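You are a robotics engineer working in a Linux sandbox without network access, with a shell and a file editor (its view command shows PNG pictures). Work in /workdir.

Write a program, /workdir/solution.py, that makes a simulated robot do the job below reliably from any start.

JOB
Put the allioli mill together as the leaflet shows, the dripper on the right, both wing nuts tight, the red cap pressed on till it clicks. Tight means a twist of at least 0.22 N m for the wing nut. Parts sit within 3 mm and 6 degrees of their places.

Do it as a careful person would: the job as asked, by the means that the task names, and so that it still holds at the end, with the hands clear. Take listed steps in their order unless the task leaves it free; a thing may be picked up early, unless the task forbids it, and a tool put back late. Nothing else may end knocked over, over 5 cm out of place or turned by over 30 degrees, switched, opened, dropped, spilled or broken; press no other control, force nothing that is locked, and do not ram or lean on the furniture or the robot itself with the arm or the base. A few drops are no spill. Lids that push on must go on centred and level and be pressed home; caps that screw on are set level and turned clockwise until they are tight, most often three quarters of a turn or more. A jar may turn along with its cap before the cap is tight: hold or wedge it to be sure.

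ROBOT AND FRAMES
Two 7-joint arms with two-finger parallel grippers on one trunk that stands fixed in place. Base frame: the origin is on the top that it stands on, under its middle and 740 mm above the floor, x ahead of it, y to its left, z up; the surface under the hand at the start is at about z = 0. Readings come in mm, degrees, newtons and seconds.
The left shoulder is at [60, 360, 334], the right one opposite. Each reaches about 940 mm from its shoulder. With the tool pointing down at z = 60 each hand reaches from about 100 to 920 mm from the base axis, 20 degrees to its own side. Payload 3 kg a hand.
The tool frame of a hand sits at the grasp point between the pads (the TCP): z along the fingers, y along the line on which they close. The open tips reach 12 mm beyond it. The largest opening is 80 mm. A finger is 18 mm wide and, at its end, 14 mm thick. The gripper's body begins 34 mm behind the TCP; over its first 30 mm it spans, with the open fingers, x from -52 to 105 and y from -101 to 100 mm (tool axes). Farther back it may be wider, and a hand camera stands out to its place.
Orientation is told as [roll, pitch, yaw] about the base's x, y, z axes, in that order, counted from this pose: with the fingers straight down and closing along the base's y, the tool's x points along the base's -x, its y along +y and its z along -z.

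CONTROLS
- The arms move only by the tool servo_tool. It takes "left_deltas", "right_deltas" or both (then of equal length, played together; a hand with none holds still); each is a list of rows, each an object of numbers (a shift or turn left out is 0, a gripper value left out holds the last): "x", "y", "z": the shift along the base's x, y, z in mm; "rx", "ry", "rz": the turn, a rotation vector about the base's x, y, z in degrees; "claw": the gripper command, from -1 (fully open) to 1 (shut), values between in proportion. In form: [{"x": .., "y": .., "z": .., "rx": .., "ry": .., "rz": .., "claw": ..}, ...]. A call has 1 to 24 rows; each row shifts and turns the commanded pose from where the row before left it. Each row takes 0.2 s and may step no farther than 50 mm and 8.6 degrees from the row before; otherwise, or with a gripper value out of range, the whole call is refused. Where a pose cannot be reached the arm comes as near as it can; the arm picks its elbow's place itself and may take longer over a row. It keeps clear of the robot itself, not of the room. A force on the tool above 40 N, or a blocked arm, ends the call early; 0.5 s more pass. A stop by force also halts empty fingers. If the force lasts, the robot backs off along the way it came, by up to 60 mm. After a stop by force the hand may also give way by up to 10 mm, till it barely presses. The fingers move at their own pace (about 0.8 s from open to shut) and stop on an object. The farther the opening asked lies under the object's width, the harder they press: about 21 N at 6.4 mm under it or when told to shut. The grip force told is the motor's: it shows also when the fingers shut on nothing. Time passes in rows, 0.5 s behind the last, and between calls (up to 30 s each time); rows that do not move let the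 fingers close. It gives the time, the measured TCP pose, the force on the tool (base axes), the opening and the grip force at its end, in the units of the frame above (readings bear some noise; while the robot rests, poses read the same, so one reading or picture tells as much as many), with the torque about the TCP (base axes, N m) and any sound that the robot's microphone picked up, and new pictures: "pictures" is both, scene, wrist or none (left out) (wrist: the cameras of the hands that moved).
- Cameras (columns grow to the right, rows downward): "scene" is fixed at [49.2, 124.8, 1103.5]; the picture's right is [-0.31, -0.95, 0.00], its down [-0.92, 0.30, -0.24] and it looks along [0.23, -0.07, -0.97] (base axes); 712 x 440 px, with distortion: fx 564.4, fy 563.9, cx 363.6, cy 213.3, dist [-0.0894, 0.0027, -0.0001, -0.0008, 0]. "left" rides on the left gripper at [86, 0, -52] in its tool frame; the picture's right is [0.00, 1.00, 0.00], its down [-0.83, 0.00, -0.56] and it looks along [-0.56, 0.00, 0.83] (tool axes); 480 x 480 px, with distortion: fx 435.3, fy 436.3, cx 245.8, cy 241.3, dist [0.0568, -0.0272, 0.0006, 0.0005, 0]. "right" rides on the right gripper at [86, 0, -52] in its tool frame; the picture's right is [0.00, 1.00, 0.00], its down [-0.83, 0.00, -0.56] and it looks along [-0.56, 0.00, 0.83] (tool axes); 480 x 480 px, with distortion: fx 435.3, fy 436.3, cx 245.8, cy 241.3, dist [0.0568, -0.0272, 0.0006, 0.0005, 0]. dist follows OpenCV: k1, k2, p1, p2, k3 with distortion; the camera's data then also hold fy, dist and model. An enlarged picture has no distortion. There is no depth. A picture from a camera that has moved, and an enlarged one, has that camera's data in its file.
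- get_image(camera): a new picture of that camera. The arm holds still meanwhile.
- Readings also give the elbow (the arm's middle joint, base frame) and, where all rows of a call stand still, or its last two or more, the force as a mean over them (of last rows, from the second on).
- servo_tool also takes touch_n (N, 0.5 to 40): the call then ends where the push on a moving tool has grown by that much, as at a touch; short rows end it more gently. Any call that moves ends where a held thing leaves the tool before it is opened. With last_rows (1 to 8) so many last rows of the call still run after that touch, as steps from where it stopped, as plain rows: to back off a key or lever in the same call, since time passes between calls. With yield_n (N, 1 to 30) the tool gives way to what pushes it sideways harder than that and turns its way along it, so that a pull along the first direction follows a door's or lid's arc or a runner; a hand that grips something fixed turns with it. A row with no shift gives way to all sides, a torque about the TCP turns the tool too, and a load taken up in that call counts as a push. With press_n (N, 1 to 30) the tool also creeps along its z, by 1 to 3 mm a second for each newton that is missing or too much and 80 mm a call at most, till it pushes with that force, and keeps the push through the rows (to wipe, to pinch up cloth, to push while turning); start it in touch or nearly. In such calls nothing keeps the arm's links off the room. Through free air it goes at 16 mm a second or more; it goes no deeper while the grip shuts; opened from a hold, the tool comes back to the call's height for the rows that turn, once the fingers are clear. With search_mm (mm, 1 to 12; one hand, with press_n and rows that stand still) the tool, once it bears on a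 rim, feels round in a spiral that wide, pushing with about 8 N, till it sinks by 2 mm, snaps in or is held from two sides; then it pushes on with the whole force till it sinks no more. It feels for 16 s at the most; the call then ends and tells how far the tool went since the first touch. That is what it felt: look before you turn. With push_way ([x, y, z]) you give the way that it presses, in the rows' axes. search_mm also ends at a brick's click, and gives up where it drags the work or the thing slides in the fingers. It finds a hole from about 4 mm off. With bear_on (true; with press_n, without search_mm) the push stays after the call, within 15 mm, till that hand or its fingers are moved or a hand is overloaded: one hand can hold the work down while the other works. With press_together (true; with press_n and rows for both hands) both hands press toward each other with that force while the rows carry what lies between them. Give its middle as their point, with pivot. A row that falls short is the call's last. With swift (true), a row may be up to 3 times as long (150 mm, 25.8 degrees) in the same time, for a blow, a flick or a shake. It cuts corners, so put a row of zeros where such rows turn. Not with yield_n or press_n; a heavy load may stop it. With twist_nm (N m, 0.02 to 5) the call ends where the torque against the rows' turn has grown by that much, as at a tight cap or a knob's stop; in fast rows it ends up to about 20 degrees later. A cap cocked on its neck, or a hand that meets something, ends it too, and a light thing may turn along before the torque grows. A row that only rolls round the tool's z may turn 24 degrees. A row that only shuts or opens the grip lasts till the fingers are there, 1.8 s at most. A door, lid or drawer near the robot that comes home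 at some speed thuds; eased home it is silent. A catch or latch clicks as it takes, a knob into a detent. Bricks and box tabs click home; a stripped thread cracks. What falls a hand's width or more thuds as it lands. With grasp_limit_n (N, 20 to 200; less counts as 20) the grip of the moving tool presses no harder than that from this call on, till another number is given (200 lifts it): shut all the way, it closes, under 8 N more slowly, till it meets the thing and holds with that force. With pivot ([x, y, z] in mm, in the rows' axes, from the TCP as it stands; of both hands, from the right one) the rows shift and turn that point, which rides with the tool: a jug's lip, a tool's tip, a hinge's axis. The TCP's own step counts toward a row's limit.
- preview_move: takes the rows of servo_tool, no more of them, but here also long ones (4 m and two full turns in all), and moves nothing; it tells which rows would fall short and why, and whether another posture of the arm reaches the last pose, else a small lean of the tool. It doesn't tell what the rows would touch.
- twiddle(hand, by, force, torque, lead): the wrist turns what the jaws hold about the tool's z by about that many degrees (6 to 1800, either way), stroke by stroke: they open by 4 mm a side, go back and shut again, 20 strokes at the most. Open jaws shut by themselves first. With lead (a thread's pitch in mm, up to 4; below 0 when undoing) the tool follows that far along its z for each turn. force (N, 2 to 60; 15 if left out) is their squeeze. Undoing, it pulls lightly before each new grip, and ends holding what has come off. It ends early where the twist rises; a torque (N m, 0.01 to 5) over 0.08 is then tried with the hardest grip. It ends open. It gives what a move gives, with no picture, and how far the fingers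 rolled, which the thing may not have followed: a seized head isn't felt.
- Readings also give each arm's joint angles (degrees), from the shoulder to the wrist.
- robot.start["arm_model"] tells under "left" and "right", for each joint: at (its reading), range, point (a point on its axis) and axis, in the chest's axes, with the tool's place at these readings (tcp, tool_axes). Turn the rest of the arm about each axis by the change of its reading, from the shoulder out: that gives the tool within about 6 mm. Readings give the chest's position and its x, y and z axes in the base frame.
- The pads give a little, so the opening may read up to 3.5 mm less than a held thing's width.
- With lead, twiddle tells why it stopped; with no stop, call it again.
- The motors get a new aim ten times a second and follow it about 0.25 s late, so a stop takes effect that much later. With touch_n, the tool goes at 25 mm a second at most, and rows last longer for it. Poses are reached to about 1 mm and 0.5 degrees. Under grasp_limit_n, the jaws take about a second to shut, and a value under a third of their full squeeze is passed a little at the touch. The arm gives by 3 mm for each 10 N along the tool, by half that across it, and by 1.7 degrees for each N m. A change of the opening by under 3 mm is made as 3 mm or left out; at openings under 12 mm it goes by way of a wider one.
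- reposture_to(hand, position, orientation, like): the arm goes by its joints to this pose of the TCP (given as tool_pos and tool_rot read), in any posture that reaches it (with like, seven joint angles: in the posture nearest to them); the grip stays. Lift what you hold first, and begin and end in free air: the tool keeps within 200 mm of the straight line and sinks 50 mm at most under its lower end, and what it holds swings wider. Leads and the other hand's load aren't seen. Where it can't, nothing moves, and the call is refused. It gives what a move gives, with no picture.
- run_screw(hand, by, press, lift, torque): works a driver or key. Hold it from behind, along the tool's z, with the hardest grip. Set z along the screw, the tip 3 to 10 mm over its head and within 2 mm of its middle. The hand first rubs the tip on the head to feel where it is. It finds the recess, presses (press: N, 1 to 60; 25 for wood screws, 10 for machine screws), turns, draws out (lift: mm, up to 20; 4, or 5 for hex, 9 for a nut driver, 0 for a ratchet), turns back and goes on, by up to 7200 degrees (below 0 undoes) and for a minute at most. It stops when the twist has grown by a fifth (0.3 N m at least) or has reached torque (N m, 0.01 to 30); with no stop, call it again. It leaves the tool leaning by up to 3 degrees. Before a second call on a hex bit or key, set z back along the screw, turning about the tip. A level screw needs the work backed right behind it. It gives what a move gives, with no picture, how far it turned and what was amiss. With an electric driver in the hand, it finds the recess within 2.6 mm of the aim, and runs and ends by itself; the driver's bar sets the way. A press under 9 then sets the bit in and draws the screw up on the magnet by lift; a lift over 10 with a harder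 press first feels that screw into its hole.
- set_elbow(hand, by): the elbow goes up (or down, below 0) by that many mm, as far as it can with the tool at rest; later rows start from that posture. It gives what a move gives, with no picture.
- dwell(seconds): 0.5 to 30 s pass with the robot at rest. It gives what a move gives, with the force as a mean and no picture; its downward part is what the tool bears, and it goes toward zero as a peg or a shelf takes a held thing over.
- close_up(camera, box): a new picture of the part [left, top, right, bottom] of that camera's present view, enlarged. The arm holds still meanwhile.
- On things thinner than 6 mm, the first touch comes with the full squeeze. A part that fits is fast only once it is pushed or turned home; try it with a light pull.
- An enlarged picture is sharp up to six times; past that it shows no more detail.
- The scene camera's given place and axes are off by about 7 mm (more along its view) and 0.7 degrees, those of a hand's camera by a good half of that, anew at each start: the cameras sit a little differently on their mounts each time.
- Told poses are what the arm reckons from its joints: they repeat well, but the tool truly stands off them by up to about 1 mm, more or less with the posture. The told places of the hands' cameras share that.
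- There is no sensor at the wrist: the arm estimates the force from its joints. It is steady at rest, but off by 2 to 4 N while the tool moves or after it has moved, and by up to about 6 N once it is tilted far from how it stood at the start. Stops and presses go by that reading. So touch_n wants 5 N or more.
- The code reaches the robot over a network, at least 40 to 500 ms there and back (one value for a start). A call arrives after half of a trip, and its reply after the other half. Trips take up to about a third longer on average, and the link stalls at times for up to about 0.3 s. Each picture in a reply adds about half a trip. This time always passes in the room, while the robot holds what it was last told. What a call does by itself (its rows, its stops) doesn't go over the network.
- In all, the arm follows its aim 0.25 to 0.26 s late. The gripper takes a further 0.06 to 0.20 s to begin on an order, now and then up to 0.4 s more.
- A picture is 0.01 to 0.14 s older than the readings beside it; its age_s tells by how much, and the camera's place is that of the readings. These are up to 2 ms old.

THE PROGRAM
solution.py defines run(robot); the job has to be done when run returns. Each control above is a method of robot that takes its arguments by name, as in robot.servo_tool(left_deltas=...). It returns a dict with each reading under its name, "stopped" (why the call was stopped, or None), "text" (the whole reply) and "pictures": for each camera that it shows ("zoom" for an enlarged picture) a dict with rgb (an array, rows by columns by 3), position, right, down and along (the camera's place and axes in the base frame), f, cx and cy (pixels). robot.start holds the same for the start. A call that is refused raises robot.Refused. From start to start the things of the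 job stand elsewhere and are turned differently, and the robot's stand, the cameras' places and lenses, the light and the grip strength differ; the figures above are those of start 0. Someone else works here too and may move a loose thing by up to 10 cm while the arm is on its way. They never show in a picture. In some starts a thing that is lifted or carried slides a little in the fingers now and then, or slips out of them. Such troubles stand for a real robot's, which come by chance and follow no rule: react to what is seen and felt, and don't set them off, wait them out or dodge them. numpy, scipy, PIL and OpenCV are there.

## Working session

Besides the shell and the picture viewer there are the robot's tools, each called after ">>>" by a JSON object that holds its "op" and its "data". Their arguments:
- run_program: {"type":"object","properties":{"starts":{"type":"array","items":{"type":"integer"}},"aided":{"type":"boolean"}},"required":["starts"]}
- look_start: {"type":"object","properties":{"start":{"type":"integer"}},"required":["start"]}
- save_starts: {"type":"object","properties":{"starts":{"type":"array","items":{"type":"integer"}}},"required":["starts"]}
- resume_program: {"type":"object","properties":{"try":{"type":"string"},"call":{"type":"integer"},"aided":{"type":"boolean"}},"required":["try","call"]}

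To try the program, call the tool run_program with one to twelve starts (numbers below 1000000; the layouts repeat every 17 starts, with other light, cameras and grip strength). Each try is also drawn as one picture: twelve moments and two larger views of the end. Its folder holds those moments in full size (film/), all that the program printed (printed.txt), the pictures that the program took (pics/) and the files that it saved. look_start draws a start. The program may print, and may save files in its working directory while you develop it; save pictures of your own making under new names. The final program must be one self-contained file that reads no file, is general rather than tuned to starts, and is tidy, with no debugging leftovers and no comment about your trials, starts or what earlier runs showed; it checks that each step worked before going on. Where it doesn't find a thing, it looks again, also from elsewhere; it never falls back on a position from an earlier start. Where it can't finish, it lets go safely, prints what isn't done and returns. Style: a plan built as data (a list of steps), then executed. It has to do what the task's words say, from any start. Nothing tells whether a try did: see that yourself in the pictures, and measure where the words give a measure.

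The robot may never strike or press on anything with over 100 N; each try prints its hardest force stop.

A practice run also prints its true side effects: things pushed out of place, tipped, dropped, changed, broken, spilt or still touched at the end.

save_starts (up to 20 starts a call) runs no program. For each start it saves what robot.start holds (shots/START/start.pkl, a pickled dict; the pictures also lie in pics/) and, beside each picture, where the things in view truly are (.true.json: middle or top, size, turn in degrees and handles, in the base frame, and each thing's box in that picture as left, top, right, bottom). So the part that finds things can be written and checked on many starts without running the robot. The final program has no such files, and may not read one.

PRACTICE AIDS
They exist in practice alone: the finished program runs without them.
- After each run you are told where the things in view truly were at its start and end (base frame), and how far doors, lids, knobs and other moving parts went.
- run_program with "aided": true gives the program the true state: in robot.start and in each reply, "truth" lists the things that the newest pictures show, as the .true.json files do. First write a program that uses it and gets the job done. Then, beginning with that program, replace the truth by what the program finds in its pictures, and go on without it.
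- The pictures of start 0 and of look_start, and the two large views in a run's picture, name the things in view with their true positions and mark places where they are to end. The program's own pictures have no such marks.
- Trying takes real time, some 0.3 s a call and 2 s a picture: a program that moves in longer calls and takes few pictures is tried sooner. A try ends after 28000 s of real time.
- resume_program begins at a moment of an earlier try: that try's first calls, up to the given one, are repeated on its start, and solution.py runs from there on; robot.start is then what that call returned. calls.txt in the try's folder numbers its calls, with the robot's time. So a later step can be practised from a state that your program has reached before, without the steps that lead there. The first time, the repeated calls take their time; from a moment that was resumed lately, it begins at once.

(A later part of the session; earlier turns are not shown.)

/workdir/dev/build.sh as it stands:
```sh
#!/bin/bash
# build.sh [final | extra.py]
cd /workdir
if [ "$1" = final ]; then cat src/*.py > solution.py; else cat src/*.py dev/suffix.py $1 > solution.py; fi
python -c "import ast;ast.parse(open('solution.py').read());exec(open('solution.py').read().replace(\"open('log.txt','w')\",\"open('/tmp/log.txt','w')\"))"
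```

```bash
cd /workdir && sed -n 320,700p src/70_skills.py; cat src/80_plan.py; cat dev/suffix.py
```

```text
    def study_load(self, hand):
        """Measures how the held thing sits in the fingers, where it may have slid; returns the views used."""
        kind, pose, view = hand.load.kind, hand.pose @ hand.grip, hand.look()
        points = pose(kind.shape.points)
        views = [view, hand.look_closely(view, np.vstack([points, points - (LOOK_GAP + 8) * UP]))]
        about = Pose.upright(*hand.pose.p, hand_yaw(hand.pose))
        spread = (1, 1, 1, 2, 2, 3) if hand.grasp.pinch.rim else (2, 0.5, 1, 0.7, 2, 8 if kind is NUT else 1.5)
        match = fit_turned(views, kind, pose, spread, about=about)
        slid = fit(views[:1], kind.shape, pose, np.maximum(spread, (4, 0, 4, 0, 8, 0)), about=about)
        slid = fit(views, kind.shape, slid.pose, spread, about=about)
        match = slid if slid.support > match.support + 0.04 else match
        if match.support < FOUND - 0.1:
            raise Trouble('the %s is not seen in the hand' % kind.name)
        hand.grip = hand.pose.inverse() @ match.pose
        return views

    def carry(self, hand, pose, above):
        """Brings the held thing to that height above a pose; tells whether the arm could do it."""
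        tool = pose @ hand.grip.inverse()
        route = self.room.route(hand, tool.raised(above), then=[tool])
        if route:
            hand.move(*route, step=30.0)
        return bool(route)

    def put_down(self, hand, pose):
        """Stands the held thing at that pose; tells whether the arm could get there."""
        thing = hand.load
        if not self.carry(hand, pose, max(0.0, thing.kind.sunk) + LOOK_GAP):
            return False
        hand.feel(pose.raised(-0.5) @ hand.grip.inverse(), 2.0, force=6.0)
        self.let_go(hand, pose)
        thing.lost = bool(thing.kind.lying)
        return True

    def let_go(self, hand, pose):
        """Opens the fingers on a thing that rests at that pose and draws back."""
        hand.load.pose, hand.load = pose, None
        hand.open_to(hand.grasp.opening)
        hand.move(backed_off(hand.aim, 15), step=7.5)
        hand.move(backed_off(hand.aim, HOVER - 15), step=25.0)

    def free_spots(self, hand, fitting_hand):
        """Yields (cost, pose on the table from which the held thing can be taken properly), the best first."""
        thing, offers = hand.load, []
        next_grasps = [Grasp(thing, fitting_hand, pinch, yaw, lean) for pinch in thing.kind.pinches[:2]
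                       for yaw in pinch.yaws or range(0, 360, 45) for lean in pinch.leans[:1]]
        for x, y in product(range(-160, 181, 20), range(-400, 401, 25)):
            place = self.base.pose.p * (1, 1, 0) + (x, y, 0)
            cost = (3 * strain(fitting_hand, Pose(place + 15 * UP, tool_axes(0)))
                    + thing.pose.gap(Pose(place))[0] / 250)
            if cost < 3.5 and self.room.clearance(place[None], [thing], 50) >= 50:
                for swing in range(0, 360, 30):
                    pose = Pose.upright(*place, thing.pose.yaw + swing)
                    tool = pose @ hand.grip.inverse()
                    offers.append((cost + 2 * strain(hand, tool) + hand.aim.gap(tool)[1] / 400, pose))

        def surcharge(pose):
            room = self.room.hand_room(hand, pose @ hand.grip.inverse(), hand.grasp.opening, [thing])
            cost = crowding(min(room, self.room.clearance(pose(bulk_points(thing.kind)), [thing], 40) / 2))
            return cost if cost == np.inf else cost + min(
                2 * strain(fitting_hand, grasp.tool_at(pose))
                + crowding(self.room.hand_room(fitting_hand, grasp.tool_at(pose), grasp.opening, [thing]))
                for grasp in next_grasps) if next_grasps else cost

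        return cheapest(offers, surcharge)

    def set_aside(self, hand, fitting_hand):
        """Puts the held thing down where it is easy to take."""
        if not any(self.put_down(hand, pose) for _, pose in islice(self.free_spots(hand, fitting_hand), 20)):
            raise Trouble('there is no free spot for the %s' % hand.load.kind.name)

    def fetch(self, kind, fitting_hand):
        """Returns the hand that now holds a loose thing of that kind the way that it is fitted."""
        for _ in range(ATTEMPTS):
            for hand in self.hands.values():
                if hand.load and hand.load.kind.lying and serves(hand.grasp, fitting_hand):
                    self.turn_up(hand)
                if hand.load and serves(hand.grasp, fitting_hand):
                    return hand
                if hand.load:
                    self.set_aside(hand, fitting_hand)
            self.pick(self.hover(self.locate(kind, fitting_hand), fitting_hand))
        raise Trouble('the %s cannot be taken upright' % kind.name)

    # ---- fitting

    def under(self, step):
        return self.fitted[step.onto] if step.onto else self.base

    def seat_of(self, step):
        """Where the step's part belongs, given where the part under it is."""
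        return self.under(step).pose @ Pose(step.at)

    def bring(self, step, hand):
        """Carries the part to just above its seat; returns the part's turn against the seat."""
        seat, offers = self.seat_of(step), []
        for swing in range(0, 360, 15 if step.twirl < np.inf else step.kind.period):
            tool = seat.spun(swing) @ hand.grip.inverse()
            askew = abs(wrap(hand_yaw(tool) - self.base.pose.yaw - step.facing))
            twirl = step.twirl if swing % (step.kind.period or 360) else 0
            offers.append((2 * strain(hand, tool) + askew / 30 + twirl, (swing, tool)))
        touching, opening = [hand.load, self.fitted.get(step.onto)], hand.grasp.opening
        offers = cheapest(offers, lambda option: crowding(self.room.hand_room(hand, option[1], opening, touching)))
        for _, (swing, _) in islice(offers, 8):
            if self.carry(hand, seat.spun(swing), step.depth + LOOK_GAP):
                return swing
        raise Trouble('the seat of the %s is out of reach' % step.kind.name)

    def aim(self, step, hand, swing):
        """Measures part and seat in one picture; returns the tool's pose that seats the part."""
        views, under = self.study_load(hand), self.under(step)
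        blockers = self.room.blockers(under.pose.p, [under, hand.load])
        match = fit_turned(views, under.kind, under.pose, (1, 1, 0, 0, 0, 3 if under.kind is BEATER else 0),
                           blockers + [(hand.load.kind.shape, hand.pose @ hand.grip)])
        if match.support > FOUND:
            under.pose = match.pose
        return self.seat_of(step).spun(swing) @ hand.grip.inverse()

    def insert(self, step, hand):
        """Lowers the held part onto its seat, feeling round for the way in where it bears on a rim."""
        self.unfold(hand)
        swing = self.bring(step, hand)
        for _ in range(3):
            goal = self.aim(step, hand, swing)
            if goal.gap(hand.aim)[1] > 90:
                raise Trouble('the %s is held the wrong way round' % step.kind.name)
            hand.clicked = False
            hand.move(goal.raised(step.depth + 3), step=6.0)
            hand.settle(goal.raised(step.depth + 3))
            if step.depth < 30 or not hand.feel(goal.raised(15), 4.0, force=6.0):
                hand.feel(goal.raised(-2.5), 2.0, force=6.0)
            print('   short %.1f' % (hand.pose.p[2] - goal.p[2]))
            for seconds, search in ((1.0, {}), (0.4, {'search_mm': 3})):
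                if hand.pose.p[2] > goal.p[2] + step.slack and hand.has_grip():
                    hand.press(10, seconds, **search)
            if not hand.has_grip():
                raise Trouble('the %s has slipped out' % step.kind.name)
            if hand.pose.p[2] < goal.p[2] + step.slack:
                if hand.pose.gap(goal)[1] > 1.5:
                    hand.move(Pose(hand.aim.p, goal.R))
                return
            hand.move(hand.aim.raised(goal.p[2] + step.depth + LOOK_GAP - hand.aim.p[2]), step=6.0)
        raise Trouble('the %s does not go into its place' % step.kind.name)

    def measure(self, hand, thing):
        """The pose of a thing on the mill, seen by the hand above it."""
        views, blockers = [hand.look()], self.room.blockers(thing.pose.p, [thing])
        spread = np.array([1.5, 1.5, 2, 2, 3, 6 if thing.kind.period else 0])
        match = fit_turned(views, thing.kind, thing.pose, spread, blockers)
        if match.support < FOUND + 0.2:
            match = best_of([match, fit_turned(views, thing.kind, thing.pose, 3 * spread, blockers)])
        if match.support < FOUND:
            raise Trouble('the %s is not seen in its place' % thing.kind.name)
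        return match.pose

    def mount(self, step):
        """Fetches a part, fits it and checks how it sits."""
        hand = self.fetch(step.kind, self.hands[step.hand])
        thing = hand.load
        thing.seat = self.seat_of(step)
        self.insert(step, hand)
        if step.finish:
            step.finish(self, step, hand)
        seat = self.seat_of(step)
        self.let_go(hand, seat.spun((hand.pose @ hand.grip).yaw - seat.yaw) if thing.kind is NUT else seat)
        pose = self.measure(hand, thing)
        print('   CHECK', np.round(pose.p - seat.p, 1), round(pose.tilt, 1), round(wrap(pose.yaw - self.base.pose.yaw), 1))
        if np.greater(pose.gap(thing.pose), (3, 90)).any() or pose.tilt > step.tilt:
            thing.pose = pose
            raise Trouble('the %s does not sit properly' % step.name)
        thing.loose, self.fitted[step.name] = False, thing

    def press_home(self, step, hand):
        hand.press(15, 2)

    def click_on(self, step, hand):
        """Presses, ever harder, until the click is heard."""
        for force in (15, 22, 30):
            hand.press(force, 2)
            if hand.clicked:
                return
        raise Trouble('the %s does not click' % step.name)

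    def line_up(self, step):
        """Turns the crank, and the beater with it, until it lies along the bridge."""
        hand, crank = self.hands[step.hand], self.fitted[step.crank]
        grasp = hand.grasp = Grasp(crank, hand, CRANK.pinches[0], 180)
        for _ in range(3):
            hand.open_to(grasp.opening)
            hand.move(backed_off(grasp.tool, HOVER), step=20.0)
            crank.pose = self.measure(hand, crank)
            error = wrap(self.base.pose.yaw - crank.pose.yaw)
            print('   CHECK crank', round(error, 1), round(crank.pose.tilt, 1))
            if abs(error) < 2.5:
                return
            hand.move(backed_off(grasp.tool, HOVER))
            if hand.feel(grasp.tool, 5.0):
                raise Trouble('the fingers met something beside the crank')
            hand.open_to(0)
            for angle in (error + np.sign(error) * CRANK_PLAY, error):
                hand.move(grasp.tool_at(crank.pose.spun(angle)))
            crank.pose = crank.pose.spun(error)
        raise Trouble('the crank does not line up')

    def tighten(self, step):
        """Runs a wing nut down in half turns, the fingers standing round its boss and driving the wings."""
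        hand, nut = self.hands[step.hand], self.fitted[step.nut]
        centre = nut.pose.p * (1, 1, 0) + (BRIDGE_TOP + 17) * UP
        middle = -hand.wrist_turn(Pose(centre, tool_axes(0)))

        def at(yaw):
            return Pose(centre, tool_axes(middle + yaw))

        first = wrap(self.measure(hand, nut).yaw - middle - 50, 180) + 50
        hand.roll(NUT_FREE, at(first).raised(30), 8.0)
        if hand.feel(at(first), 5.0):
            raise Trouble('the fingers met something beside the wing nut')
        for start in [first] + [90 + WING_LAG / 2] * 19:
            hand.roll(NUT_FREE, at(start), 23.0)
            if self.drive_wings(hand, at(-90 - WING_LAG / 2)):
                break
        else:
            raise Trouble('the wing nut does not get tight')
        nut.pose = Pose.upright(*centre[:2], BRIDGE_TOP, hand_yaw(hand.pose) + WING_LAG)
        hand.roll(NUT_FREE, hand.aim.spun(-10), 10.0)
        hand.move(hand.aim.raised(HOVER), step=15.0)
        pose = self.measure(hand, nut)
        print('   CHECK', np.round(pose.p - nut.pose.p, 1), round(pose.tilt, 1))
        if pose.p[2] > nut.pose.p[2] + 2:
            raise Trouble('the wing nut is not down on the bridge')
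        nut.pose = nut.pose.spun(pose.yaw - nut.pose.yaw)

    def drive_wings(self, hand, end):
        """One stroke. Where it meets resistance it goes on in small steps; tells whether the nut is tight."""
        if hand.roll(NUT_DRIVE, end, 12.0, twist_nm=NUT_STOP):
            for pose in hand.glide(hand.aim, end, 5.0, 4.0):
                hand.play(rows_through([hand.aim, pose]), pose)
                if hand.twist() > NUT_TIGHT:
                    return True
        return False

    # ---- mishaps

    def perform(self, action, step):
        """Carries a step out, starting it over where something goes wrong."""
        for attempt in range(ATTEMPTS):
            try:
                if attempt:
                    self.recover()
                return action(self, step)
            except self.mishaps as mishap:
                print('%s: %s' % (step.name, mishap))
        raise Trouble('gave up at the step "%s"' % step.name)

    def recover(self):
        for hand in self.hands.values():
            self.draw_back(hand)

    def draw_back(self, hand):
        """Notes a part that has slipped out, and takes the hand back from what it may touch."""
        if hand.load:
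            hand.open_to(0)
            if hand.has_grip():
                hand.feel(hand.aim.raised(LIFT), 4.0, force=15.0)
                return
            hand.load.pose = Pose.upright(*hand.pose.p[:2], 0, (hand.pose @ hand.grip).yaw)
            hand.load.lost, hand.load = True, None
        if hand.grasp and hand.pose.p[2] < SAFE_HEIGHT and not self.room.is_open(hand, hand.aim, hand.aim):
            hand.open_to(max(hand.opening, hand.grasp.opening))
            hand.move(backed_off(hand.aim, HOVER), step=15.0)

    def stand_down(self):
        """Puts back whatever is still held and takes both hands away from the mill."""
        for hand in self.hands.values():
            for move in (self.draw_back, self.put_back, self.lay_down, self.park):
                try:
                    move(hand)
                except self.mishaps as mishap:
                    print(mishap)

    def put_back(self, hand):
        if hand.load:
            self.put_down(hand, hand.load.pose)

    def lay_down(self, hand):
        """Lowers what is still held until it bears on something, and lets go."""
        if hand.load:
            hand.feel(hand.aim.raised(-hand.aim.p[2]), 4.0, force=6.0)
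            self.let_go(hand, hand.pose @ hand.grip)


# -------------------------------------------------------------------- plan

Mount = namedtuple('Mount', 'name kind hand onto at depth facing twirl slack tilt finish',
                   defaults=(0.0, 2.5, 5.0, None))
Mount.__doc__ = """Fit a part. onto, at: the part that takes it (None: the base) and the place on that;
depth: how far it goes on; facing: the hand's best yaw against the base; twirl: the cost of any other turn
than the leaflet's; slack: how far it may stand proud before the finish; tilt: how far it may lean afterwards."""
Tighten = namedtuple('Tighten', 'name nut hand')
LineUp = namedtuple('LineUp', 'name crank hand')
ACTIONS = {Mount: Fitter.mount, Tighten: Fitter.tighten, LineUp: Fitter.line_up}

PLAN = [
    Mount('mortar', MORTAR, 'left', None, (0, 0, 18), depth=7, facing=0),
    Mount('splash ring', RING, 'left', 'mortar', (0, 0, 55), depth=7, facing=0),
    Mount('bridge', BRIDGE, 'left', None, (0, 0, POST_TOP), depth=26, facing=0, twirl=np.inf),
    Mount('left wing nut', NUT, 'right', None, (-POST_X, 0, STUD_TOP - 6), depth=6, facing=90, slack=2, tilt=8),
    Tighten('left nut tight', 'left wing nut', 'right'),
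    Mount('right wing nut', NUT, 'right', None, (POST_X, 0, STUD_TOP - 6), depth=6, facing=90, slack=2, tilt=8),
    Tighten('right nut tight', 'right wing nut', 'right'),
    Mount('beater', BEATER, 'right', 'bridge', (0, 0, -69), depth=83, facing=135, twirl=6),
    Mount('dripper', DRIPPER, 'right', 'bridge', (DRIPPER_X, 0, -8), depth=22, facing=180, slack=3),
    Mount('dripper lid', LID, 'right', 'dripper', (0, 0, 55), depth=7, facing=180, slack=4, finish=Fitter.press_home),
    # The crank sags towards its knob until the cap holds it down.
    Mount('crank', CRANK, 'right', 'beater', (0, 0, 143), depth=21, facing=180, twirl=np.inf, tilt=10),
    Mount('red cap', CAP, 'right', 'beater', (0, 0, 154), depth=10, facing=180, slack=5, finish=Fitter.click_on),
    LineUp('crank to the left', 'crank', 'right'),
]


def run(robot):
    fitter, left_to_do = Fitter(robot), list(PLAN)
    try:
        fitter.survey()
        for step in PLAN:
            fitter.perform(ACTIONS[type(step)], step)
            left_to_do.pop(0)
    except fitter.mishaps as mishap:
        print(mishap)
    fitter.stand_down()
    print('Not done: ' + ', '.join(step.name for step in left_to_do) if left_to_do else 'The mill is put together.')


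# ======== dev only
import pickle as _pk, time as _tm, os as _os, traceback as _tb
_LOG=open('log.txt','w'); _N=[0]; _ST={'t':0,'truth':None,'call':0,'pic':0}
def _log(*a):
    _LOG.write('[%3d %5.0f] '%(_ST['call'],_ST['t'])+' '.join(str(x) for x in a)+'\n'); _LOG.flush()
_print=print
def print(*a):
    _log('>>',*a)
    if not str(a[0]).startswith(' '): _print(str(a[0])[:130])
def _r(v,n=1): return np.round(np.asarray(v,float),n).tolist()
_fit=fit; _QUIET=[0]
def _overlay(view,shape,pose,blockers,sunk,name):
    im=cv2.resize(view.rgb.astype(np.uint8),None,fx=1.5,fy=1.5,interpolation=cv2.INTER_CUBIC)
    s=Sight(view,shape,lambda c:view.camera.inverse()@pose,blockers,sunk); _,px,_=s.trace(None)
    for u in px: cv2.circle(im,tuple(np.round(((u+0.5)*1.5-0.5)*4).astype(int)),3,(255,0,255),-1,cv2.LINE_AA,2)
    cv2.imwrite(name,im[::-1,::-1,::-1],[1,88])
def _name(shape):
    return next((k for k,v in globals().items() if (isinstance(v,Kind) and v.shape is shape) or v is shape),'x')
def fit(views, shape, pose, spread, blockers=(), sunk=-1.0, about=None):
    m=_fit(views,shape,pose,spread,blockers,sunk,about)
    if not _QUIET[0]:
        _N[0]+=1; nm=_name(shape); ab=about or pose
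        _overlay(views[-1],shape,m.pose,blockers,sunk,'f%03d_%s.jpg'%(_N[0],nm))
        _pk.dump(dict(views=[v.raw for v in views],shape=nm,pose=(pose.p,pose.R),spread=spread,blockers=[(_name(s),p.p,p.R) for s,p in blockers],sunk=sunk,about=about and (about.p,about.R),truth=_ST['truth']),open('f%03d.pkl'%_N[0],'wb'))
        _log('  fit f%03d'%_N[0],nm,'p',_r(m.pose.p),'yaw %.1f tilt %.1f'%(m.pose.yaw,m.pose.tilt),'d',_r(ab.R.T@(m.pose.p-pose.p)),_r(ab.R.T@turn_vector(m.pose.R@pose.R.T)),'sup %.2f n %d'%(m.support,m.seen))
    return m
_align=align
def align(sights,spread):
    c=_align(sights,spread)
    if len(spread)>6:
        _N[0]+=1; _pk.dump(dict(views=[s.view.raw for s in sights],base=[(p.p,p.R) for p in [sights[0].view.told@sights[0].placing(np.zeros(len(spread)))]][0],change=c),open('c%03d.pkl'%_N[0],'wb'))
        _log('  calib support',_r([s.support(c)[0] for s in sights],2))
    return c
_seek=seek
def seek(views,kind,*a,**k):
    _QUIET[0]+=1; t=_tm.time(); ms=_seek(views,kind,*a,**k); _QUIET[0]-=1
    if not _QUIET[0]: _log('  seek',kind.name,[(_r(m.pose.p),round(m.pose.yaw),round(m.support,2)) for m in ms],'%.1fs'%(_tm.time()-t))
    return ms
_view=Hand.view
def _v(self,picture,table=None):
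    v=_view(self,picture,table); v.raw=(_ST['picfile'],{k:x for k,x in picture.items() if k!='rgb'},self.mount.copy(),self.pose.p,self.pose.R,self.opening); return v
Hand.view=_v
class _Spy:
    def __init__(s,r): s.r=r; s.start=r.start; s.Refused=r.Refused
    def __getattr__(s,n):
        def f(**k):
            rep=getattr(s.r,n)(**k); _ST['call']+=1
            if rep.get('truth'): _ST['truth']=rep['truth']
            if 't' in rep: _ST['t']=rep['t']
            for c,p in (rep.get('pictures') or {}).items():
                _ST['pic']+=1; _ST['picfile']='p%03d.png'%_ST['pic']; cv2.imwrite(_ST['picfile'],np.asarray(p['rgb'])[...,::-1])
            h=k.get('hand') or ('left' if 'left_deltas' in k else 'right')
            extra=[l for l in rep['text'].split('\n') if not re.match(r'(t:|head pan|left_|right_|chest|left joints|right joints|taken)',l)]
            opts={a:b for a,b in k.items() if 'deltas' not in a and a not in('position','orientation','like','push_way')}
            if n=='preview_move':
                if 'fall short' in rep['text']: _log('   preview',h,rep['text'][:170].replace('\n',' '))
            elif h+'_tool_pos' in rep and 'camera' not in k:
                _log('   ',n[:5],h[0],len(k.get(h+'_deltas',[])),opts or '',rep[h+'_tool_pos'],rep[h+'_tool_rot'],'F',rep[h+'_ft_force'],'Mz',rep[h+'_moment'][2],'op',rep[h+'_opening'],[round(x) for x in rep[h+'_joint angles']] if len(k.get(h+'_deltas',[0]*9))>8 else '','STOP' if rep['stopped'] else '',' | '.join(extra)[:400].replace('stopped: stopped in','').replace('the force on the tool changed by as much as was asked; the commanded pose now lies on the row\'s line, as far along as the tool got','touch'))
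            return rep
        return f
def _wrap(cls,name,show):
    g=getattr(cls,name)
    def f(self,*a,**k):
        t=_tm.time(); r=g(self,*a,**k); _log(' '+name,show(self,r,*a),'%.1fs'%(_tm.time()-t)); return r
    setattr(cls,name,f)
_wrap(Fitter,'calibrate',lambda s,r,h:(h.name,_r(h.mount,2),_r(h.mill.p,2),round(h.mill.yaw,2)))
_wrap(Fitter,'approach',lambda s,g,*a:(g.thing.kind.name,g.hand.name,g.thing.kind.lying and g.thing.kind.lying[2:],'pinch',[q is g.pinch for q in g.thing.kind.pinches].index(True),g.yaw,round(g.pinch.width),_r(g.pinch.at,0),'yaw',round(hand_yaw(g.tool)),'lean',g.lean,'open',g.opening,'room %.1f strain %.2f'%(s.room.hand_room(g.hand,g.tool,g.opening,[g.thing]),strain(g.hand,g.tool))))
def _P(p): return p and (p.p.tolist(),p.R.tolist())
_KN={id(v):k for k,v in list(globals().items()) if isinstance(v,Kind)}
def _dump(F,name):
    st=dict(call=_ST['call'],things=[(_KN[id(part_of(t.kind))],_P(t.pose),{k:v for k,v in vars(t).items() if k not in('kind','pose') and isinstance(v,(bool,int,float))}) for t in F.room.things],fitted={k:F.room.things.index(t) for k,t in F.fitted.items()},base=F.room.things.index(F.base),
        hands={n:dict(mount=h.mount.tolist(),home=_P(h.home),berth=_P(h.berth),mill=_P(h.mill),aim=_P(h.aim)) for n,h in F.hands.items()})
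    open('state_%s.txt'%name.replace(' ','_'),'w').write(repr(st))
def _restore(F,st):
    F.room.things=[]
    for k,p,d in st['things']: vars(F.room.add(globals()[k],Pose(*p))).update(d)
    F.room.all(MAST) or F.room.add(MAST,Pose())
    F.base=F.room.things[st['base']]; F.fitted={k:F.room.things[i] for k,i in st['fitted'].items()}
    for n,d in st['hands'].items():
        h=F.hands[n]; h.mount=np.array(d['mount']); h.home,h.mill,h.aim,h.berth=[Pose(*d[k]) for k in('home','mill','aim','berth')]; h.grasp=Grasp(None,h,NUT.pinches[0])
    _ST['call']=st['call']
_perform=Fitter.perform
def _pf(self,action,step):
    _log('>>',step.name); _dump(self,step.name); r=_perform(self,action,step)
    w={'splash ring':'ring','left wing nut':'nut','right wing nut':'nut','left nut tight':'nut','right nut tight':'nut','red cap':'cap','dripper':'oil dripper'}.get(step.name,step.name)
    if _ST['truth']: _log('  TRUE',[(t['centre'][:2],t['foot_top_z'][0],t['yaw'],t['tilt']) for t in _ST['truth'] if t['name'].endswith(w)])
    return r
Fitter.perform=_pf
_run=run
def run(robot):
    try: _run(_Spy(robot))
    except Exception: _log(_tb.format_exc()); _print(_tb.format_exc()[-400:])
_recover=Fitter.recover
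def _rc(self):
    _log('  RECOVER; last text:',[h.reply['stopped'] for h in self.hands.values() if h.reply['stopped']]); _recover(self)
    if _ST['truth']: _log('  TRUTH',[(t['name'][-6:],t['centre'],t['yaw'],t['tilt']) for t in _ST['truth'] if t['tilt']>3])
Fitter.recover=_rc
_identify=Fitter.identify
def _idf(self,thing,view):
    t=_tm.time(); _QUIET[0]+=1; rr=_identify(self,thing,view); r=rr and rr[0]; _QUIET[0]-=1; _N[0]+=1; k=part_of(thing.kind)
    w={'splash ring':'ring','dripper':'oil dripper'}.get(k.name,k.name.split()[-1])
    tr=[(x['centre'],x['foot_top_z'][0],x['yaw'],x['tilt']) for x in _ST['truth'] or [] if x['name'].endswith(w)]
    _pk.dump(dict(view=view.raw,table=view.table,part=_KN[id(k)],seat=_P(thing.seat),truth=tr,things=[(_KN[id(part_of(x.kind))],_P(x.pose)) for x in self.room.things if x is not thing and not x.lost]),open('i%03d.pkl'%_N[0],'wb'))
    if r: _overlay(view,r[0].shape,r[1].pose,(),-1,'i%03d.jpg'%_N[0])
    _log('  identify i%03d'%_N[0],k.name,r and (r[0].lying and r[0].lying[2:],_r(r[1].pose.p),round(r[1].pose.yaw),round(r[1].pose.tilt),round(float(r[1].support),2)),'%.0fs'%(_tm.time()-t),'true',[x for x in tr if x[3]>20 or x[0][2]<100]); return rr
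Fitter.identify=_idf
```

```bash
cd /workdir && dev/build.sh && grep -c "_DROPS" solution.py; rm -rf /tmp/src_044; cp -r src /tmp/src_044; df -h /workdir | tail -1; cat dev/rec.sh; cat dev/drops2.py
```

```text
0
/dev/vda        252G  7.8G   74G  10% /
#!/bin/bash
# rec.sh RUN: the story from the first drop on
cd /workdir; sed -n '/DROPPED\|left the tool; the commanded pose is now the measured one$/,$p' runs/$1*/log.txt | grep -E ">>|DROPPED|identify|approach|STOP heard" | grep -v -E "short|CHECK" | sed -e 's/np.float64//g; s/, /,/g; s/  */ /g; s/wing nut/nut/g; s/.pinch.,/p/; s/.yaw.,/y/; s/.lean.,/l/; s/.open.,//' | cut -c1-${W:-170} | head -${2:-60}
# drop test: opens the fingers somewhere on the way
_DROP=dict(_DROPS); _RNG=np.random.default_rng(); _carry=Fitter.carry
def _dc(self,hand,pose,above):
    nm=hand.load.kind.name
    if _DROP.get(nm,0)>0 and not hand.load.kind.lying and hand.pose.p[2]<200:
        tool=pose@hand.grip.inverse(); route=self.room.route(hand,tool.raised(above),then=[tool])
        if route:
            poses=hand.way(route,30.0,8.0); k=min(len(poses)-2,int(_RNG.integers(*_ROWS))); _DROP[nm]-=1
            d=direction(_RNG.random()*360)*_RNG.uniform(5,22)*(poses[k].p[2]>poses[0].p[2]+60); poses[k],poses[k+1]=poses[k].shifted(d/2),poses[k+1].shifted(d); rows=rows_through(poses[:k+2]); rows[-2].update(claw_row(min(80,hand.opening+14)))
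            hand.play(rows+[{'z':0.0}]*5,poses[k+1])
            _log('  DROPPED',nm,'at',_r(hand.pose.p),k,len(poses)); raise Trouble('test drop')
    return _carry(self,hand,pose,above)
Fitter.carry=_dc
PLAN=[s for s in PLAN if type(s) is not Tighten and not any(w in s.name for w in globals().get('_SKIP',()))][:globals().get('_LAST',99)]
```

>>> {"op": "run_program", "data": {"starts": [238,239,240,241,242,243,244,245,246,247,248,249]}}

```text
start 238: the program ran to its end; ended at 714 s after 406 calls; force stops 0; side effects: none; picture: runs/044_start238/film.png
truly, at the start (base frame, mm): small yellow mortar middle [292.0, 303.0, 31.0], turned -114.0 degrees; splash ring middle [233.0, 464.0, 13.0], turned -101.0 degrees; mill bridge middle [431.0, 369.0, 21.0], turned -94.0 degrees; amber oil dripper middle [392.0, -64.0, 47.0], turned -89.0 degrees; dripper lid middle [287.0, -132.0, 12.0], turned -102.0 degrees; beater middle [393.0, -149.0, 97.0], turned -89.0 degrees; green crank middle [190.0, -218.0, 20.0], turned -143.0 degrees; wing nut middle [262.0, -73.0, 11.0], turned -87.0 degrees; wing nut middle [201.0, -9.0, 11.0], turned -55.0 degrees; red hub cap middle [277.0, -184.0, 9.0], turned -87.0 degrees; allioli mill leaflet middle [588.0, 101.0, 133.0], turned -92.0 degrees; beater holder middle [393.0, -109.0, 49.0], turned -89.0 degrees; bridge rest middle [431.0, 369.0, 7.0], turned -94.0 degrees
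truly, at the end (base frame, mm): small yellow mortar middle [300.0, 100.0, 49.0], turned -143.0 degrees; splash ring middle [300.0, 100.0, 86.0], turned 171.0 degrees; mill bridge middle [300.0, 100.0, 113.0], turned -90.0 degrees; amber oil dripper middle [300.0, 65.0, 129.0], turned -89.0 degrees; dripper lid middle [300.0, 65.0, 164.0], turned -42.0 degrees; beater middle [300.0, 100.0, 119.0], turned -90.0 degrees; green crank middle [301.0, 124.0, 200.0], turned -90.0 degrees; wing nut middle [300.0, 185.0, 131.0], turned 169.0 degrees; wing nut middle [300.0, 15.0, 131.0], turned -129.0 degrees; red hub cap middle [300.0, 100.0, 200.0], turned -56.0 degrees
The mill is put together.

start 239: the program ran to its end; ended at 813 s after 487 calls; force stops 0; side effects: none; picture: runs/044_start239/film.png
truly, at the start (base frame, mm): small yellow mortar middle [189.0, 196.0, 31.0], turned -85.0 degrees; splash ring middle [424.0, 368.0, 13.0], turned -77.0 degrees; mill bridge middle [375.0, 192.0, 21.0], turned -56.0 degrees; amber oil dripper middle [452.0, -174.0, 47.0], turned -118.0 degrees; dripper lid middle [320.0, -280.0, 12.0], turned -88.0 degrees; beater middle [413.0, -249.0, 97.0], turned -118.0 degrees; green crank middle [335.0, -400.0, 20.0], turned -98.0 degrees; wing nut middle [237.0, -196.0, 11.0], turned -94.0 degrees; wing nut middle [185.0, -104.0, 11.0], turned -44.0 degrees; red hub cap middle [225.0, -324.0, 9.0], turned -76.0 degrees; allioli mill leaflet middle [625.0, 46.0, 133.0], turned -90.0 degrees; beater holder middle [431.0, -214.0, 49.0], turned -118.0 degrees; bridge rest middle [375.0, 192.0, 7.0], turned -56.0 degrees
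truly, at the end (base frame, mm): small yellow mortar middle [301.0, 0.0, 49.0], turned -85.0 degrees; splash ring middle [300.0, 1.0, 86.0], turned -122.0 degrees; mill bridge middle [299.0, 0.0, 113.0], turned -90.0 degrees; amber oil dripper middle [300.0, -35.0, 129.0], turned -103.0 degrees; dripper lid middle [300.0, -34.0, 164.0], turned 2.0 degrees; beater middle [300.0, 1.0, 119.0], turned -90.0 degrees; green crank middle [300.0, 25.0, 200.0], turned -90.0 degrees; wing nut middle [300.0, 85.0, 131.0], turned -52.0 degrees; wing nut middle [300.0, -85.0, 131.0], turned 136.0 degrees; red hub cap middle [300.0, 1.0, 200.0], turned -63.0 degrees
The mill is put together.

start 240: the program ran to its end; ended at 7481 s after 2847 calls; force stops 0; side effects: none; picture: runs/044_start240/film.png
truly, at the start (base frame, mm): small yellow mortar middle [203.0, 206.0, 31.0], turned -86.0 degrees; splash ring middle [277.0, 366.0, 13.0], turned -86.0 degrees; mill bridge middle [423.0, 317.0, 21.0], turned -93.0 degrees; amber oil dripper middle [417.0, -235.0, 47.0], turned -87.0 degrees; dripper lid middle [306.0, -265.0, 12.0], turned -96.0 degrees; beater middle [422.0, -320.0, 97.0], turned -87.0 degrees; green crank middle [242.0, -388.0, 20.0], turned -106.0 degrees; wing nut middle [252.0, -227.0, 11.0], turned -80.0 degrees; wing nut middle [202.0, -157.0, 11.0], turned -77.0 degrees; red hub cap middle [188.0, -327.0, 9.0], turned -84.0 degrees; allioli mill leaflet middle [590.0, 20.0, 133.0], turned -88.0 degrees; beater holder middle [419.0, -280.0, 49.0], turned -87.0 degrees
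truly, at the end (base frame, mm): small yellow mortar middle [300.0, 0.0, 49.0], turned -86.0 degrees; splash ring middle [300.0, 0.0, 86.0], turned -146.0 degrees; mill bridge middle [300.0, 0.0, 113.0], turned -90.0 degrees; amber oil dripper middle [300.0, -35.0, 129.0], turned -57.0 degrees; dripper lid middle [301.0, -35.0, 164.0], turned -21.0 degrees; beater middle [301.0, 0.0, 119.0], turned -91.0 degrees; green crank middle [456.0, -154.0, 9.0], turned 19.0 degrees; wing nut middle [300.0, 85.0, 131.0], turned 160.0 degrees; wing nut middle [300.0, -85.0, 131.0], turned -49.0 degrees; red hub cap middle [188.0, -327.0, 9.0], turned -84.0 degrees
crank: the right hand was stopped: stopped in row 12 (right hand): the held thing left the tool; the commanded pose is now the mea
crank: the crank cannot be taken upright
crank: the crank cannot be taken upright
crank: the crank cannot be taken upright
crank: the right hand did not get there
crank: the crank cannot be taken upright
crank: the crank cannot be taken upright
crank: the crank cannot be taken upright
crank: the crank cannot be taken upright
crank: the right hand was stopped: stopped in row 5 (right hand): the held thing left the tool; the commanded pose is now the meas
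gave up at the step "crank"
Not done: crank, red cap, crank to the left

start 241: the program ran to its end; ended at 972 s after 511 calls; force stops 0; side effects: none; picture: runs/044_start241/film.png
truly, at the start (base frame, mm): small yellow mortar middle [227.0, 226.0, 31.0], turned -80.0 degrees; splash ring middle [223.0, 378.0, 13.0], turned -79.0 degrees; mill bridge middle [438.0, 266.0, 21.0], turned -87.0 degrees; amber oil dripper middle [474.0, -254.0, 47.0], turned -101.0 degrees; dripper lid middle [308.0, -289.0, 12.0], turned -97.0 degrees; beater middle [459.0, -338.0, 97.0], turned -101.0 degrees; green crank middle [359.0, -401.0, 20.0], turned -93.0 degrees; wing nut middle [210.0, -148.0, 11.0], turned -139.0 degrees; wing nut middle [451.0, -100.0, 11.0], turned -48.0 degrees; red hub cap middle [292.0, -187.0, 9.0], turned -71.0 degrees; allioli mill leaflet middle [602.0, 84.0, 133.0], turned -89.0 degrees; beater holder middle [466.0, -298.0, 49.0], turned -101.0 degrees; bridge rest middle [438.0, 266.0, 7.0], turned -87.0 degrees
truly, at the end (base frame, mm): small yellow mortar middle [300.0, 0.0, 49.0], turned -94.0 degrees; splash ring middle [300.0, 1.0, 86.0], turned -154.0 degrees; mill bridge middle [300.0, 0.0, 113.0], turned -90.0 degrees; amber oil dripper middle [301.0, -36.0, 129.0], turned -71.0 degrees; dripper lid middle [301.0, -35.0, 164.0], turned 24.0 degrees; beater middle [301.0, 0.0, 119.0], turned -90.0 degrees; green crank middle [301.0, 24.0, 200.0], turned -90.0 degrees; wing nut middle [300.0, -85.0, 131.0], turned -125.0 degrees; wing nut middle [300.0, 85.0, 131.0], turned -129.0 degrees; red hub cap middle [301.0, 0.0, 200.0], turned -56.0 degrees
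right wing nut: the wing nut is not between the fingers
right wing nut: the fingers met something beside the wing nut
The mill is put together.

start 242: the program ran to its end; ended at 923 s after 489 calls; force stops 0; side effects: none; picture: runs/044_start242/film.png
truly, at the start (base frame, mm): small yellow mortar middle [269.0, 182.0, 31.0], turned -86.0 degrees; splash ring middle [331.0, 390.0, 13.0], turned -57.0 degrees; mill bridge middle [468.0, 299.0, 21.0], turned -87.0 degrees; amber oil dripper middle [430.0, -215.0, 47.0], turned -88.0 degrees; dripper lid middle [326.0, -267.0, 12.0], turned -105.0 degrees; beater middle [432.0, -300.0, 97.0], turned -88.0 degrees; green crank middle [328.0, -373.0, 20.0], turned -143.0 degrees; wing nut middle [241.0, -211.0, 11.0], turned -37.0 degrees; beater holder middle [431.0, -260.0, 49.0], turned -88.0 degrees; allioli mill leaflet middle [610.0, -56.0, 133.0], turned -92.0 degrees; bridge rest middle [468.0, 299.0, 7.0], turned -87.0 degrees
truly, at the end (base frame, mm): small yellow mortar middle [300.0, 0.0, 49.0], turned -87.0 degrees; splash ring middle [300.0, 1.0, 86.0], turned -119.0 degrees; mill bridge middle [300.0, -1.0, 113.0], turned -90.0 degrees; amber oil dripper middle [299.0, -36.0, 129.0], turned -56.0 degrees; dripper lid middle [299.0, -36.0, 164.0], turned -133.0 degrees; beater middle [299.0, -1.0, 119.0], turned -90.0 degrees; green crank middle [299.0, 23.0, 200.0], turned -90.0 degrees; wing nut middle [300.0, 85.0, 131.0], turned -11.0 degrees; red hub cap middle [299.0, -1.0, 200.0], turned -116.0 degrees
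The mill is put together.

start 243: the program ran to its end; ended at 1014 s after 535 calls; force stops 0; side effects: none; picture: runs/044_start243/film.png
truly, at the start (base frame, mm): small yellow mortar middle [222.0, 189.0, 31.0], turned -60.0 degrees; splash ring middle [251.0, 387.0, 13.0], turned -127.0 degrees; mill bridge middle [457.0, 295.0, 21.0], turned -98.0 degrees; amber oil dripper middle [454.0, -99.0, 47.0], turned -85.0 degrees; dripper lid middle [301.0, -288.0, 12.0], turned -81.0 degrees; beater middle [462.0, -183.0, 97.0], turned -85.0 degrees; green crank middle [371.0, -369.0, 20.0], turned -107.0 degrees; wing nut middle [191.0, -103.0, 11.0], turned -137.0 degrees; wing nut middle [363.0, -208.0, 11.0], turned -50.0 degrees; red hub cap middle [292.0, -233.0, 9.0], turned -64.0 degrees; allioli mill leaflet middle [619.0, 2.0, 133.0], turned -91.0 degrees; beater holder middle [458.0, -143.0, 49.0], turned -85.0 degrees; bridge rest middle [457.0, 295.0, 7.0], turned -98.0 degrees
truly, at the end (base frame, mm): small yellow mortar middle [300.0, 0.0, 49.0], turned -46.0 degrees; splash ring middle [301.0, -1.0, 86.0], turned 173.0 degrees; mill bridge middle [300.0, 0.0, 113.0], turned -90.0 degrees; amber oil dripper middle [300.0, -36.0, 129.0], turned -43.0 degrees; dripper lid middle [300.0, -35.0, 164.0], turned -6.0 degrees; beater middle [301.0, 1.0, 119.0], turned -90.0 degrees; green crank middle [301.0, 25.0, 200.0], turned -91.0 degrees; wing nut middle [300.0, 85.0, 131.0], turned 141.0 degrees; wing nut middle [300.0, -85.0, 131.0], turned -23.0 degrees; red hub cap middle [301.0, 1.0, 200.0], turned -97.0 degrees
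left wing nut: the right hand was stopped: stopped in row 6 (right hand): the held thing left the tool; the commanded pose is now 
right wing nut: the wing nut is not between the fingers
The mill is put together.

start 244: the program ran to its end; ended at 1037 s after 551 calls; force stops 0; side effects: none; picture: runs/044_start244/film.png
truly, at the start (base frame, mm): small yellow mortar middle [298.0, 211.0, 31.0], turned -81.0 degrees; splash ring middle [326.0, 369.0, 13.0], turned -85.0 degrees; mill bridge middle [464.0, 301.0, 21.0], turned -81.0 degrees; amber oil dripper middle [421.0, -166.0, 47.0], turned -98.0 degrees; dripper lid middle [328.0, -272.0, 12.0], turned -105.0 degrees; beater middle [409.0, -250.0, 97.0], turned -98.0 degrees; green crank middle [323.0, -365.0, 20.0], turned -96.0 degrees; wing nut middle [188.0, -139.0, 11.0], turned -131.0 degrees; wing nut middle [298.0, -178.0, 11.0], turned -91.0 degrees; allioli mill leaflet middle [593.0, -43.0, 133.0], turned -86.0 degrees; beater holder middle [415.0, -211.0, 49.0], turned -98.0 degrees; bridge rest middle [464.0, 301.0, 7.0], turned -81.0 degrees
truly, at the end (base frame, mm): small yellow mortar middle [300.0, 0.0, 49.0], turned -98.0 degrees; splash ring middle [301.0, 0.0, 86.0], turned -146.0 degrees; mill bridge middle [300.0, -1.0, 113.0], turned -90.0 degrees; amber oil dripper middle [301.0, -37.0, 129.0], turned -98.0 degrees; dripper lid middle [301.0, -37.0, 164.0], turned -135.0 degrees; beater middle [301.0, -1.0, 119.0], turned -89.0 degrees; green crank middle [300.0, 24.0, 200.0], turned -90.0 degrees; wing nut middle [300.0, 85.0, 131.0], turned -86.0 degrees; wing nut middle [300.0, -85.0, 131.0], turned 110.0 degrees; red hub cap middle [301.0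, -1.0, 200.0], turned -120.0 degrees
red cap: the red cap is out of reach
The mill is put together.

start 245: the program ran to its end; ended at 780 s after 415 calls; force stops 0; side effects: none; picture: runs/044_start245/film.png
truly, at the start (base frame, mm): small yellow mortar middle [241.0, 199.0, 31.0], turned -106.0 degrees; splash ring middle [312.0, 388.0, 13.0], turned -112.0 degrees; mill bridge middle [434.0, 250.0, 21.0], turned -89.0 degrees; amber oil dripper middle [453.0, -183.0, 47.0], turned -101.0 degrees; dripper lid middle [328.0, -157.0, 12.0], turned -73.0 degrees; beater middle [438.0, -266.0, 97.0], turned -101.0 degrees; green crank middle [392.0, -395.0, 20.0], turned -93.0 degrees; wing nut middle [145.0, -67.0, 11.0], turned -100.0 degrees; wing nut middle [357.0, -220.0, 11.0], turned -81.0 degrees; red hub cap middle [362.0, -271.0, 9.0], turned -127.0 degrees; beater holder middle [445.0, -227.0, 49.0], turned -101.0 degrees; allioli mill leaflet middle [613.0, -35.0, 133.0], turned -90.0 degrees; bridge rest middle [434.0, 250.0, 7.0], turned -89.0 degrees
truly, at the end (base frame, mm): small yellow mortar middle [300.0, 0.0, 49.0], turned -121.0 degrees; splash ring middle [301.0, 0.0, 86.0], turned -78.0 degrees; mill bridge middle [300.0, -1.0, 113.0], turned -90.0 degrees; amber oil dripper middle [300.0, -36.0, 129.0], turned -71.0 degrees; dripper lid middle [301.0, -36.0, 164.0], turned -118.0 degrees; beater middle [300.0, -1.0, 119.0], turned -89.0 degrees; green crank middle [300.0, 23.0, 200.0], turned -90.0 degrees; wing nut middle [300.0, -85.0, 131.0], turned -17.0 degrees; wing nut middle [300.0, 85.0, 131.0], turned -131.0 degrees; red hub cap middle [300.0, -1.0, 200.0], turned -142.0 degrees
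The mill is put together.

start 246: the program ran to its end; ended at 828 s after 441 calls; force stops 0; side effects: none; picture: runs/044_start246/film.png
truly, at the start (base frame, mm): small yellow mortar middle [320.0, 205.0, 31.0], turned -103.0 degrees; splash ring middle [245.0, 347.0, 13.0], turned -91.0 degrees; mill bridge middle [435.0, 234.0, 21.0], turned -91.0 degrees; amber oil dripper middle [417.0, -241.0, 47.0], turned -95.0 degrees; dripper lid middle [330.0, -176.0, 12.0], turned -108.0 degrees; beater middle [410.0, -325.0, 97.0], turned -95.0 degrees; wing nut middle [255.0, -190.0, 11.0], turned -77.0 degrees; wing nut middle [421.0, -157.0, 11.0], turned -54.0 degrees; allioli mill leaflet middle [612.0, 41.0, 133.0], turned -94.0 degrees; beater holder middle [413.0, -285.0, 49.0], turned -95.0 degrees; bridge rest middle [435.0, 234.0, 7.0], turned -91.0 degrees
truly, at the end (base frame, mm): small yellow mortar middle [300.0, 0.0, 49.0], turned -118.0 degrees; splash ring middle [300.0, 0.0, 86.0], turned -135.0 degrees; mill bridge middle [300.0, 0.0, 113.0], turned -90.0 degrees; amber oil dripper middle [300.0, -35.0, 129.0], turned -65.0 degrees; dripper lid middle [300.0, -35.0, 164.0], turned -94.0 degrees; beater middle [300.0, 1.0, 119.0], turned -90.0 degrees; green crank middle [300.0, 25.0, 200.0], turned -90.0 degrees; wing nut middle [300.0, -85.0, 131.0], turned -53.0 degrees; wing nut middle [300.0, 85.0, 131.0], turned 143.0 degrees; red hub cap middle [300.0, 1.0, 200.0], turned -93.0 degrees
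The mill is put together.

start 247: the program ran to its end; ended at 916 s after 529 calls; force stops 0; side effects: none; picture: runs/044_start247/film.png
truly, at the start (base frame, mm): small yellow mortar middle [312.0, 212.0, 31.0], turned -85.0 degrees; splash ring middle [354.0, 362.0, 13.0], turned -112.0 degrees; mill bridge middle [515.0, 275.0, 21.0], turned -57.0 degrees; amber oil dripper middle [402.0, -227.0, 47.0], turned -88.0 degrees; dripper lid middle [314.0, -263.0, 12.0], turned -92.0 degrees; beater middle [405.0, -311.0, 97.0], turned -88.0 degrees; green crank middle [315.0, -346.0, 20.0], turned -138.0 degrees; wing nut middle [189.0, -125.0, 11.0], turned -78.0 degrees; wing nut middle [237.0, -180.0, 11.0], turned -76.0 degrees; red hub cap middle [242.0, -340.0, 9.0], turned -80.0 degrees; allioli mill leaflet middle [585.0, -91.0, 133.0], turned -82.0 degrees; beater holder middle [404.0, -271.0, 49.0], turned -88.0 degrees; bridge rest middle [515.0, 275.0, 7.0], turned -57.0 degrees
truly, at the end (base frame, mm): small yellow mortar middle [300.0, 0.0, 49.0], turned -99.0 degrees; splash ring middle [301.0, -1.0, 86.0], turned -126.0 degrees; mill bridge middle [300.0, 0.0, 113.0], turned -90.0 degrees; amber oil dripper middle [301.0, -36.0, 129.0], turned -58.0 degrees; dripper lid middle [301.0, -35.0, 164.0], turned -92.0 degrees; beater middle [300.0, 0.0, 119.0], turned -90.0 degrees; green crank middle [300.0, 24.0, 200.0], turned -90.0 degrees; wing nut middle [300.0, -85.0, 131.0], turned 145.0 degrees; wing nut middle [300.0, 85.0, 131.0], turned -65.0 degrees; red hub cap middle [300.0, 0.0, 200.0], turned -170.0 degrees
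The mill is put together.

start 248: the program ran to its end; ended at 825 s after 511 calls; force stops 0; side effects: none; picture: runs/044_start248/film.png
truly, at the start (base frame, mm): small yellow mortar middle [241.0, 202.0, 31.0], turned -93.0 degrees; splash ring middle [381.0, 306.0, 13.0], turned -86.0 degrees; mill bridge middle [502.0, 280.0, 21.0], turned -81.0 degrees; amber oil dripper middle [411.0, -278.0, 47.0], turned -95.0 degrees; dripper lid middle [211.0, -174.0, 12.0], turned -89.0 degrees; beater middle [403.0, -363.0, 97.0], turned -95.0 degrees; green crank middle [195.0, -255.0, 20.0], turned -125.0 degrees; wing nut middle [139.0, -119.0, 11.0], turned -116.0 degrees; wing nut middle [287.0, -205.0, 11.0], turned -95.0 degrees; red hub cap middle [339.0, -193.0, 9.0], turned -127.0 degrees; allioli mill leaflet middle [590.0, -54.0, 133.0], turned -88.0 degrees; beater holder middle [407.0, -323.0, 49.0], turned -95.0 degrees; bridge rest middle [502.0, 280.0, 7.0], turned -81.0 degrees
truly, at the end (base frame, mm): small yellow mortar middle [300.0, 0.0, 49.0], turned -108.0 degrees; splash ring middle [300.0, -1.0, 86.0], turned -129.0 degrees; mill bridge middle [300.0, -1.0, 113.0], turned -90.0 degrees; amber oil dripper middle [301.0, -36.0, 129.0], turned -66.0 degrees; dripper lid middle [301.0, -36.0, 164.0], turned -103.0 degrees; beater middle [301.0, -1.0, 119.0], turned -94.0 degrees; green crank middle [301.0, 23.0, 200.0], turned -90.0 degrees; wing nut middle [300.0, -85.0, 131.0], turned 171.0 degrees; wing nut middle [300.0, 85.0, 131.0], turned 135.0 degrees; red hub cap middle [301.0, -1.0, 200.0], turned -115.0 degrees
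The mill is put together.

start 249: the program ran to its end; ended at 778 s after 436 calls; force stops 0; side effects: none; picture: runs/044_start249/film.png
truly, at the start (base frame, mm): small yellow mortar middle [298.0, 315.0, 31.0], turned -102.0 degrees; splash ring middle [211.0, 457.0, 13.0], turned -76.0 degrees; mill bridge middle [423.0, 352.0, 21.0], turned -84.0 degrees; amber oil dripper middle [411.0, -117.0, 47.0], turned -61.0 degrees; dripper lid middle [324.0, -187.0, 12.0], turned -104.0 degrees; beater middle [453.0, -192.0, 97.0], turned -61.0 degrees; green crank middle [185.0, -200.0, 20.0], turned -98.0 degrees; wing nut middle [140.0, 35.0, 11.0], turned -122.0 degrees; wing nut middle [254.0, -82.0, 11.0], turned -70.0 degrees; red hub cap middle [265.0, -167.0, 9.0], turned -121.0 degrees; allioli mill leaflet middle [599.0, 171.0, 133.0], turned -84.0 degrees; bridge rest middle [423.0, 352.0, 7.0], turned -84.0 degrees; beater holder middle [433.0, -157.0, 49.0], turned -61.0 degrees
truly, at the end (base frame, mm): small yellow mortar middle [300.0, 100.0, 49.0], turned -147.0 degrees; splash ring middle [300.0, 99.0, 86.0], turned -163.0 degrees; mill bridge middle [301.0, 100.0, 113.0], turned -90.0 degrees; amber oil dripper middle [301.0, 65.0, 129.0], turned -62.0 degrees; dripper lid middle [301.0, 66.0, 164.0], turned -60.0 degrees; beater middle [301.0, 101.0, 119.0], turned -90.0 degrees; green crank middle [302.0, 125.0, 200.0], turned -91.0 degrees; wing nut middle [300.0, 15.0, 131.0], turned 156.0 degrees; wing nut middle [300.0, 185.0, 131.0], turned 154.0 degrees; red hub cap middle [301.0, 101.0, 200.0], turned -90.0 degrees
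The mill is put together.
```

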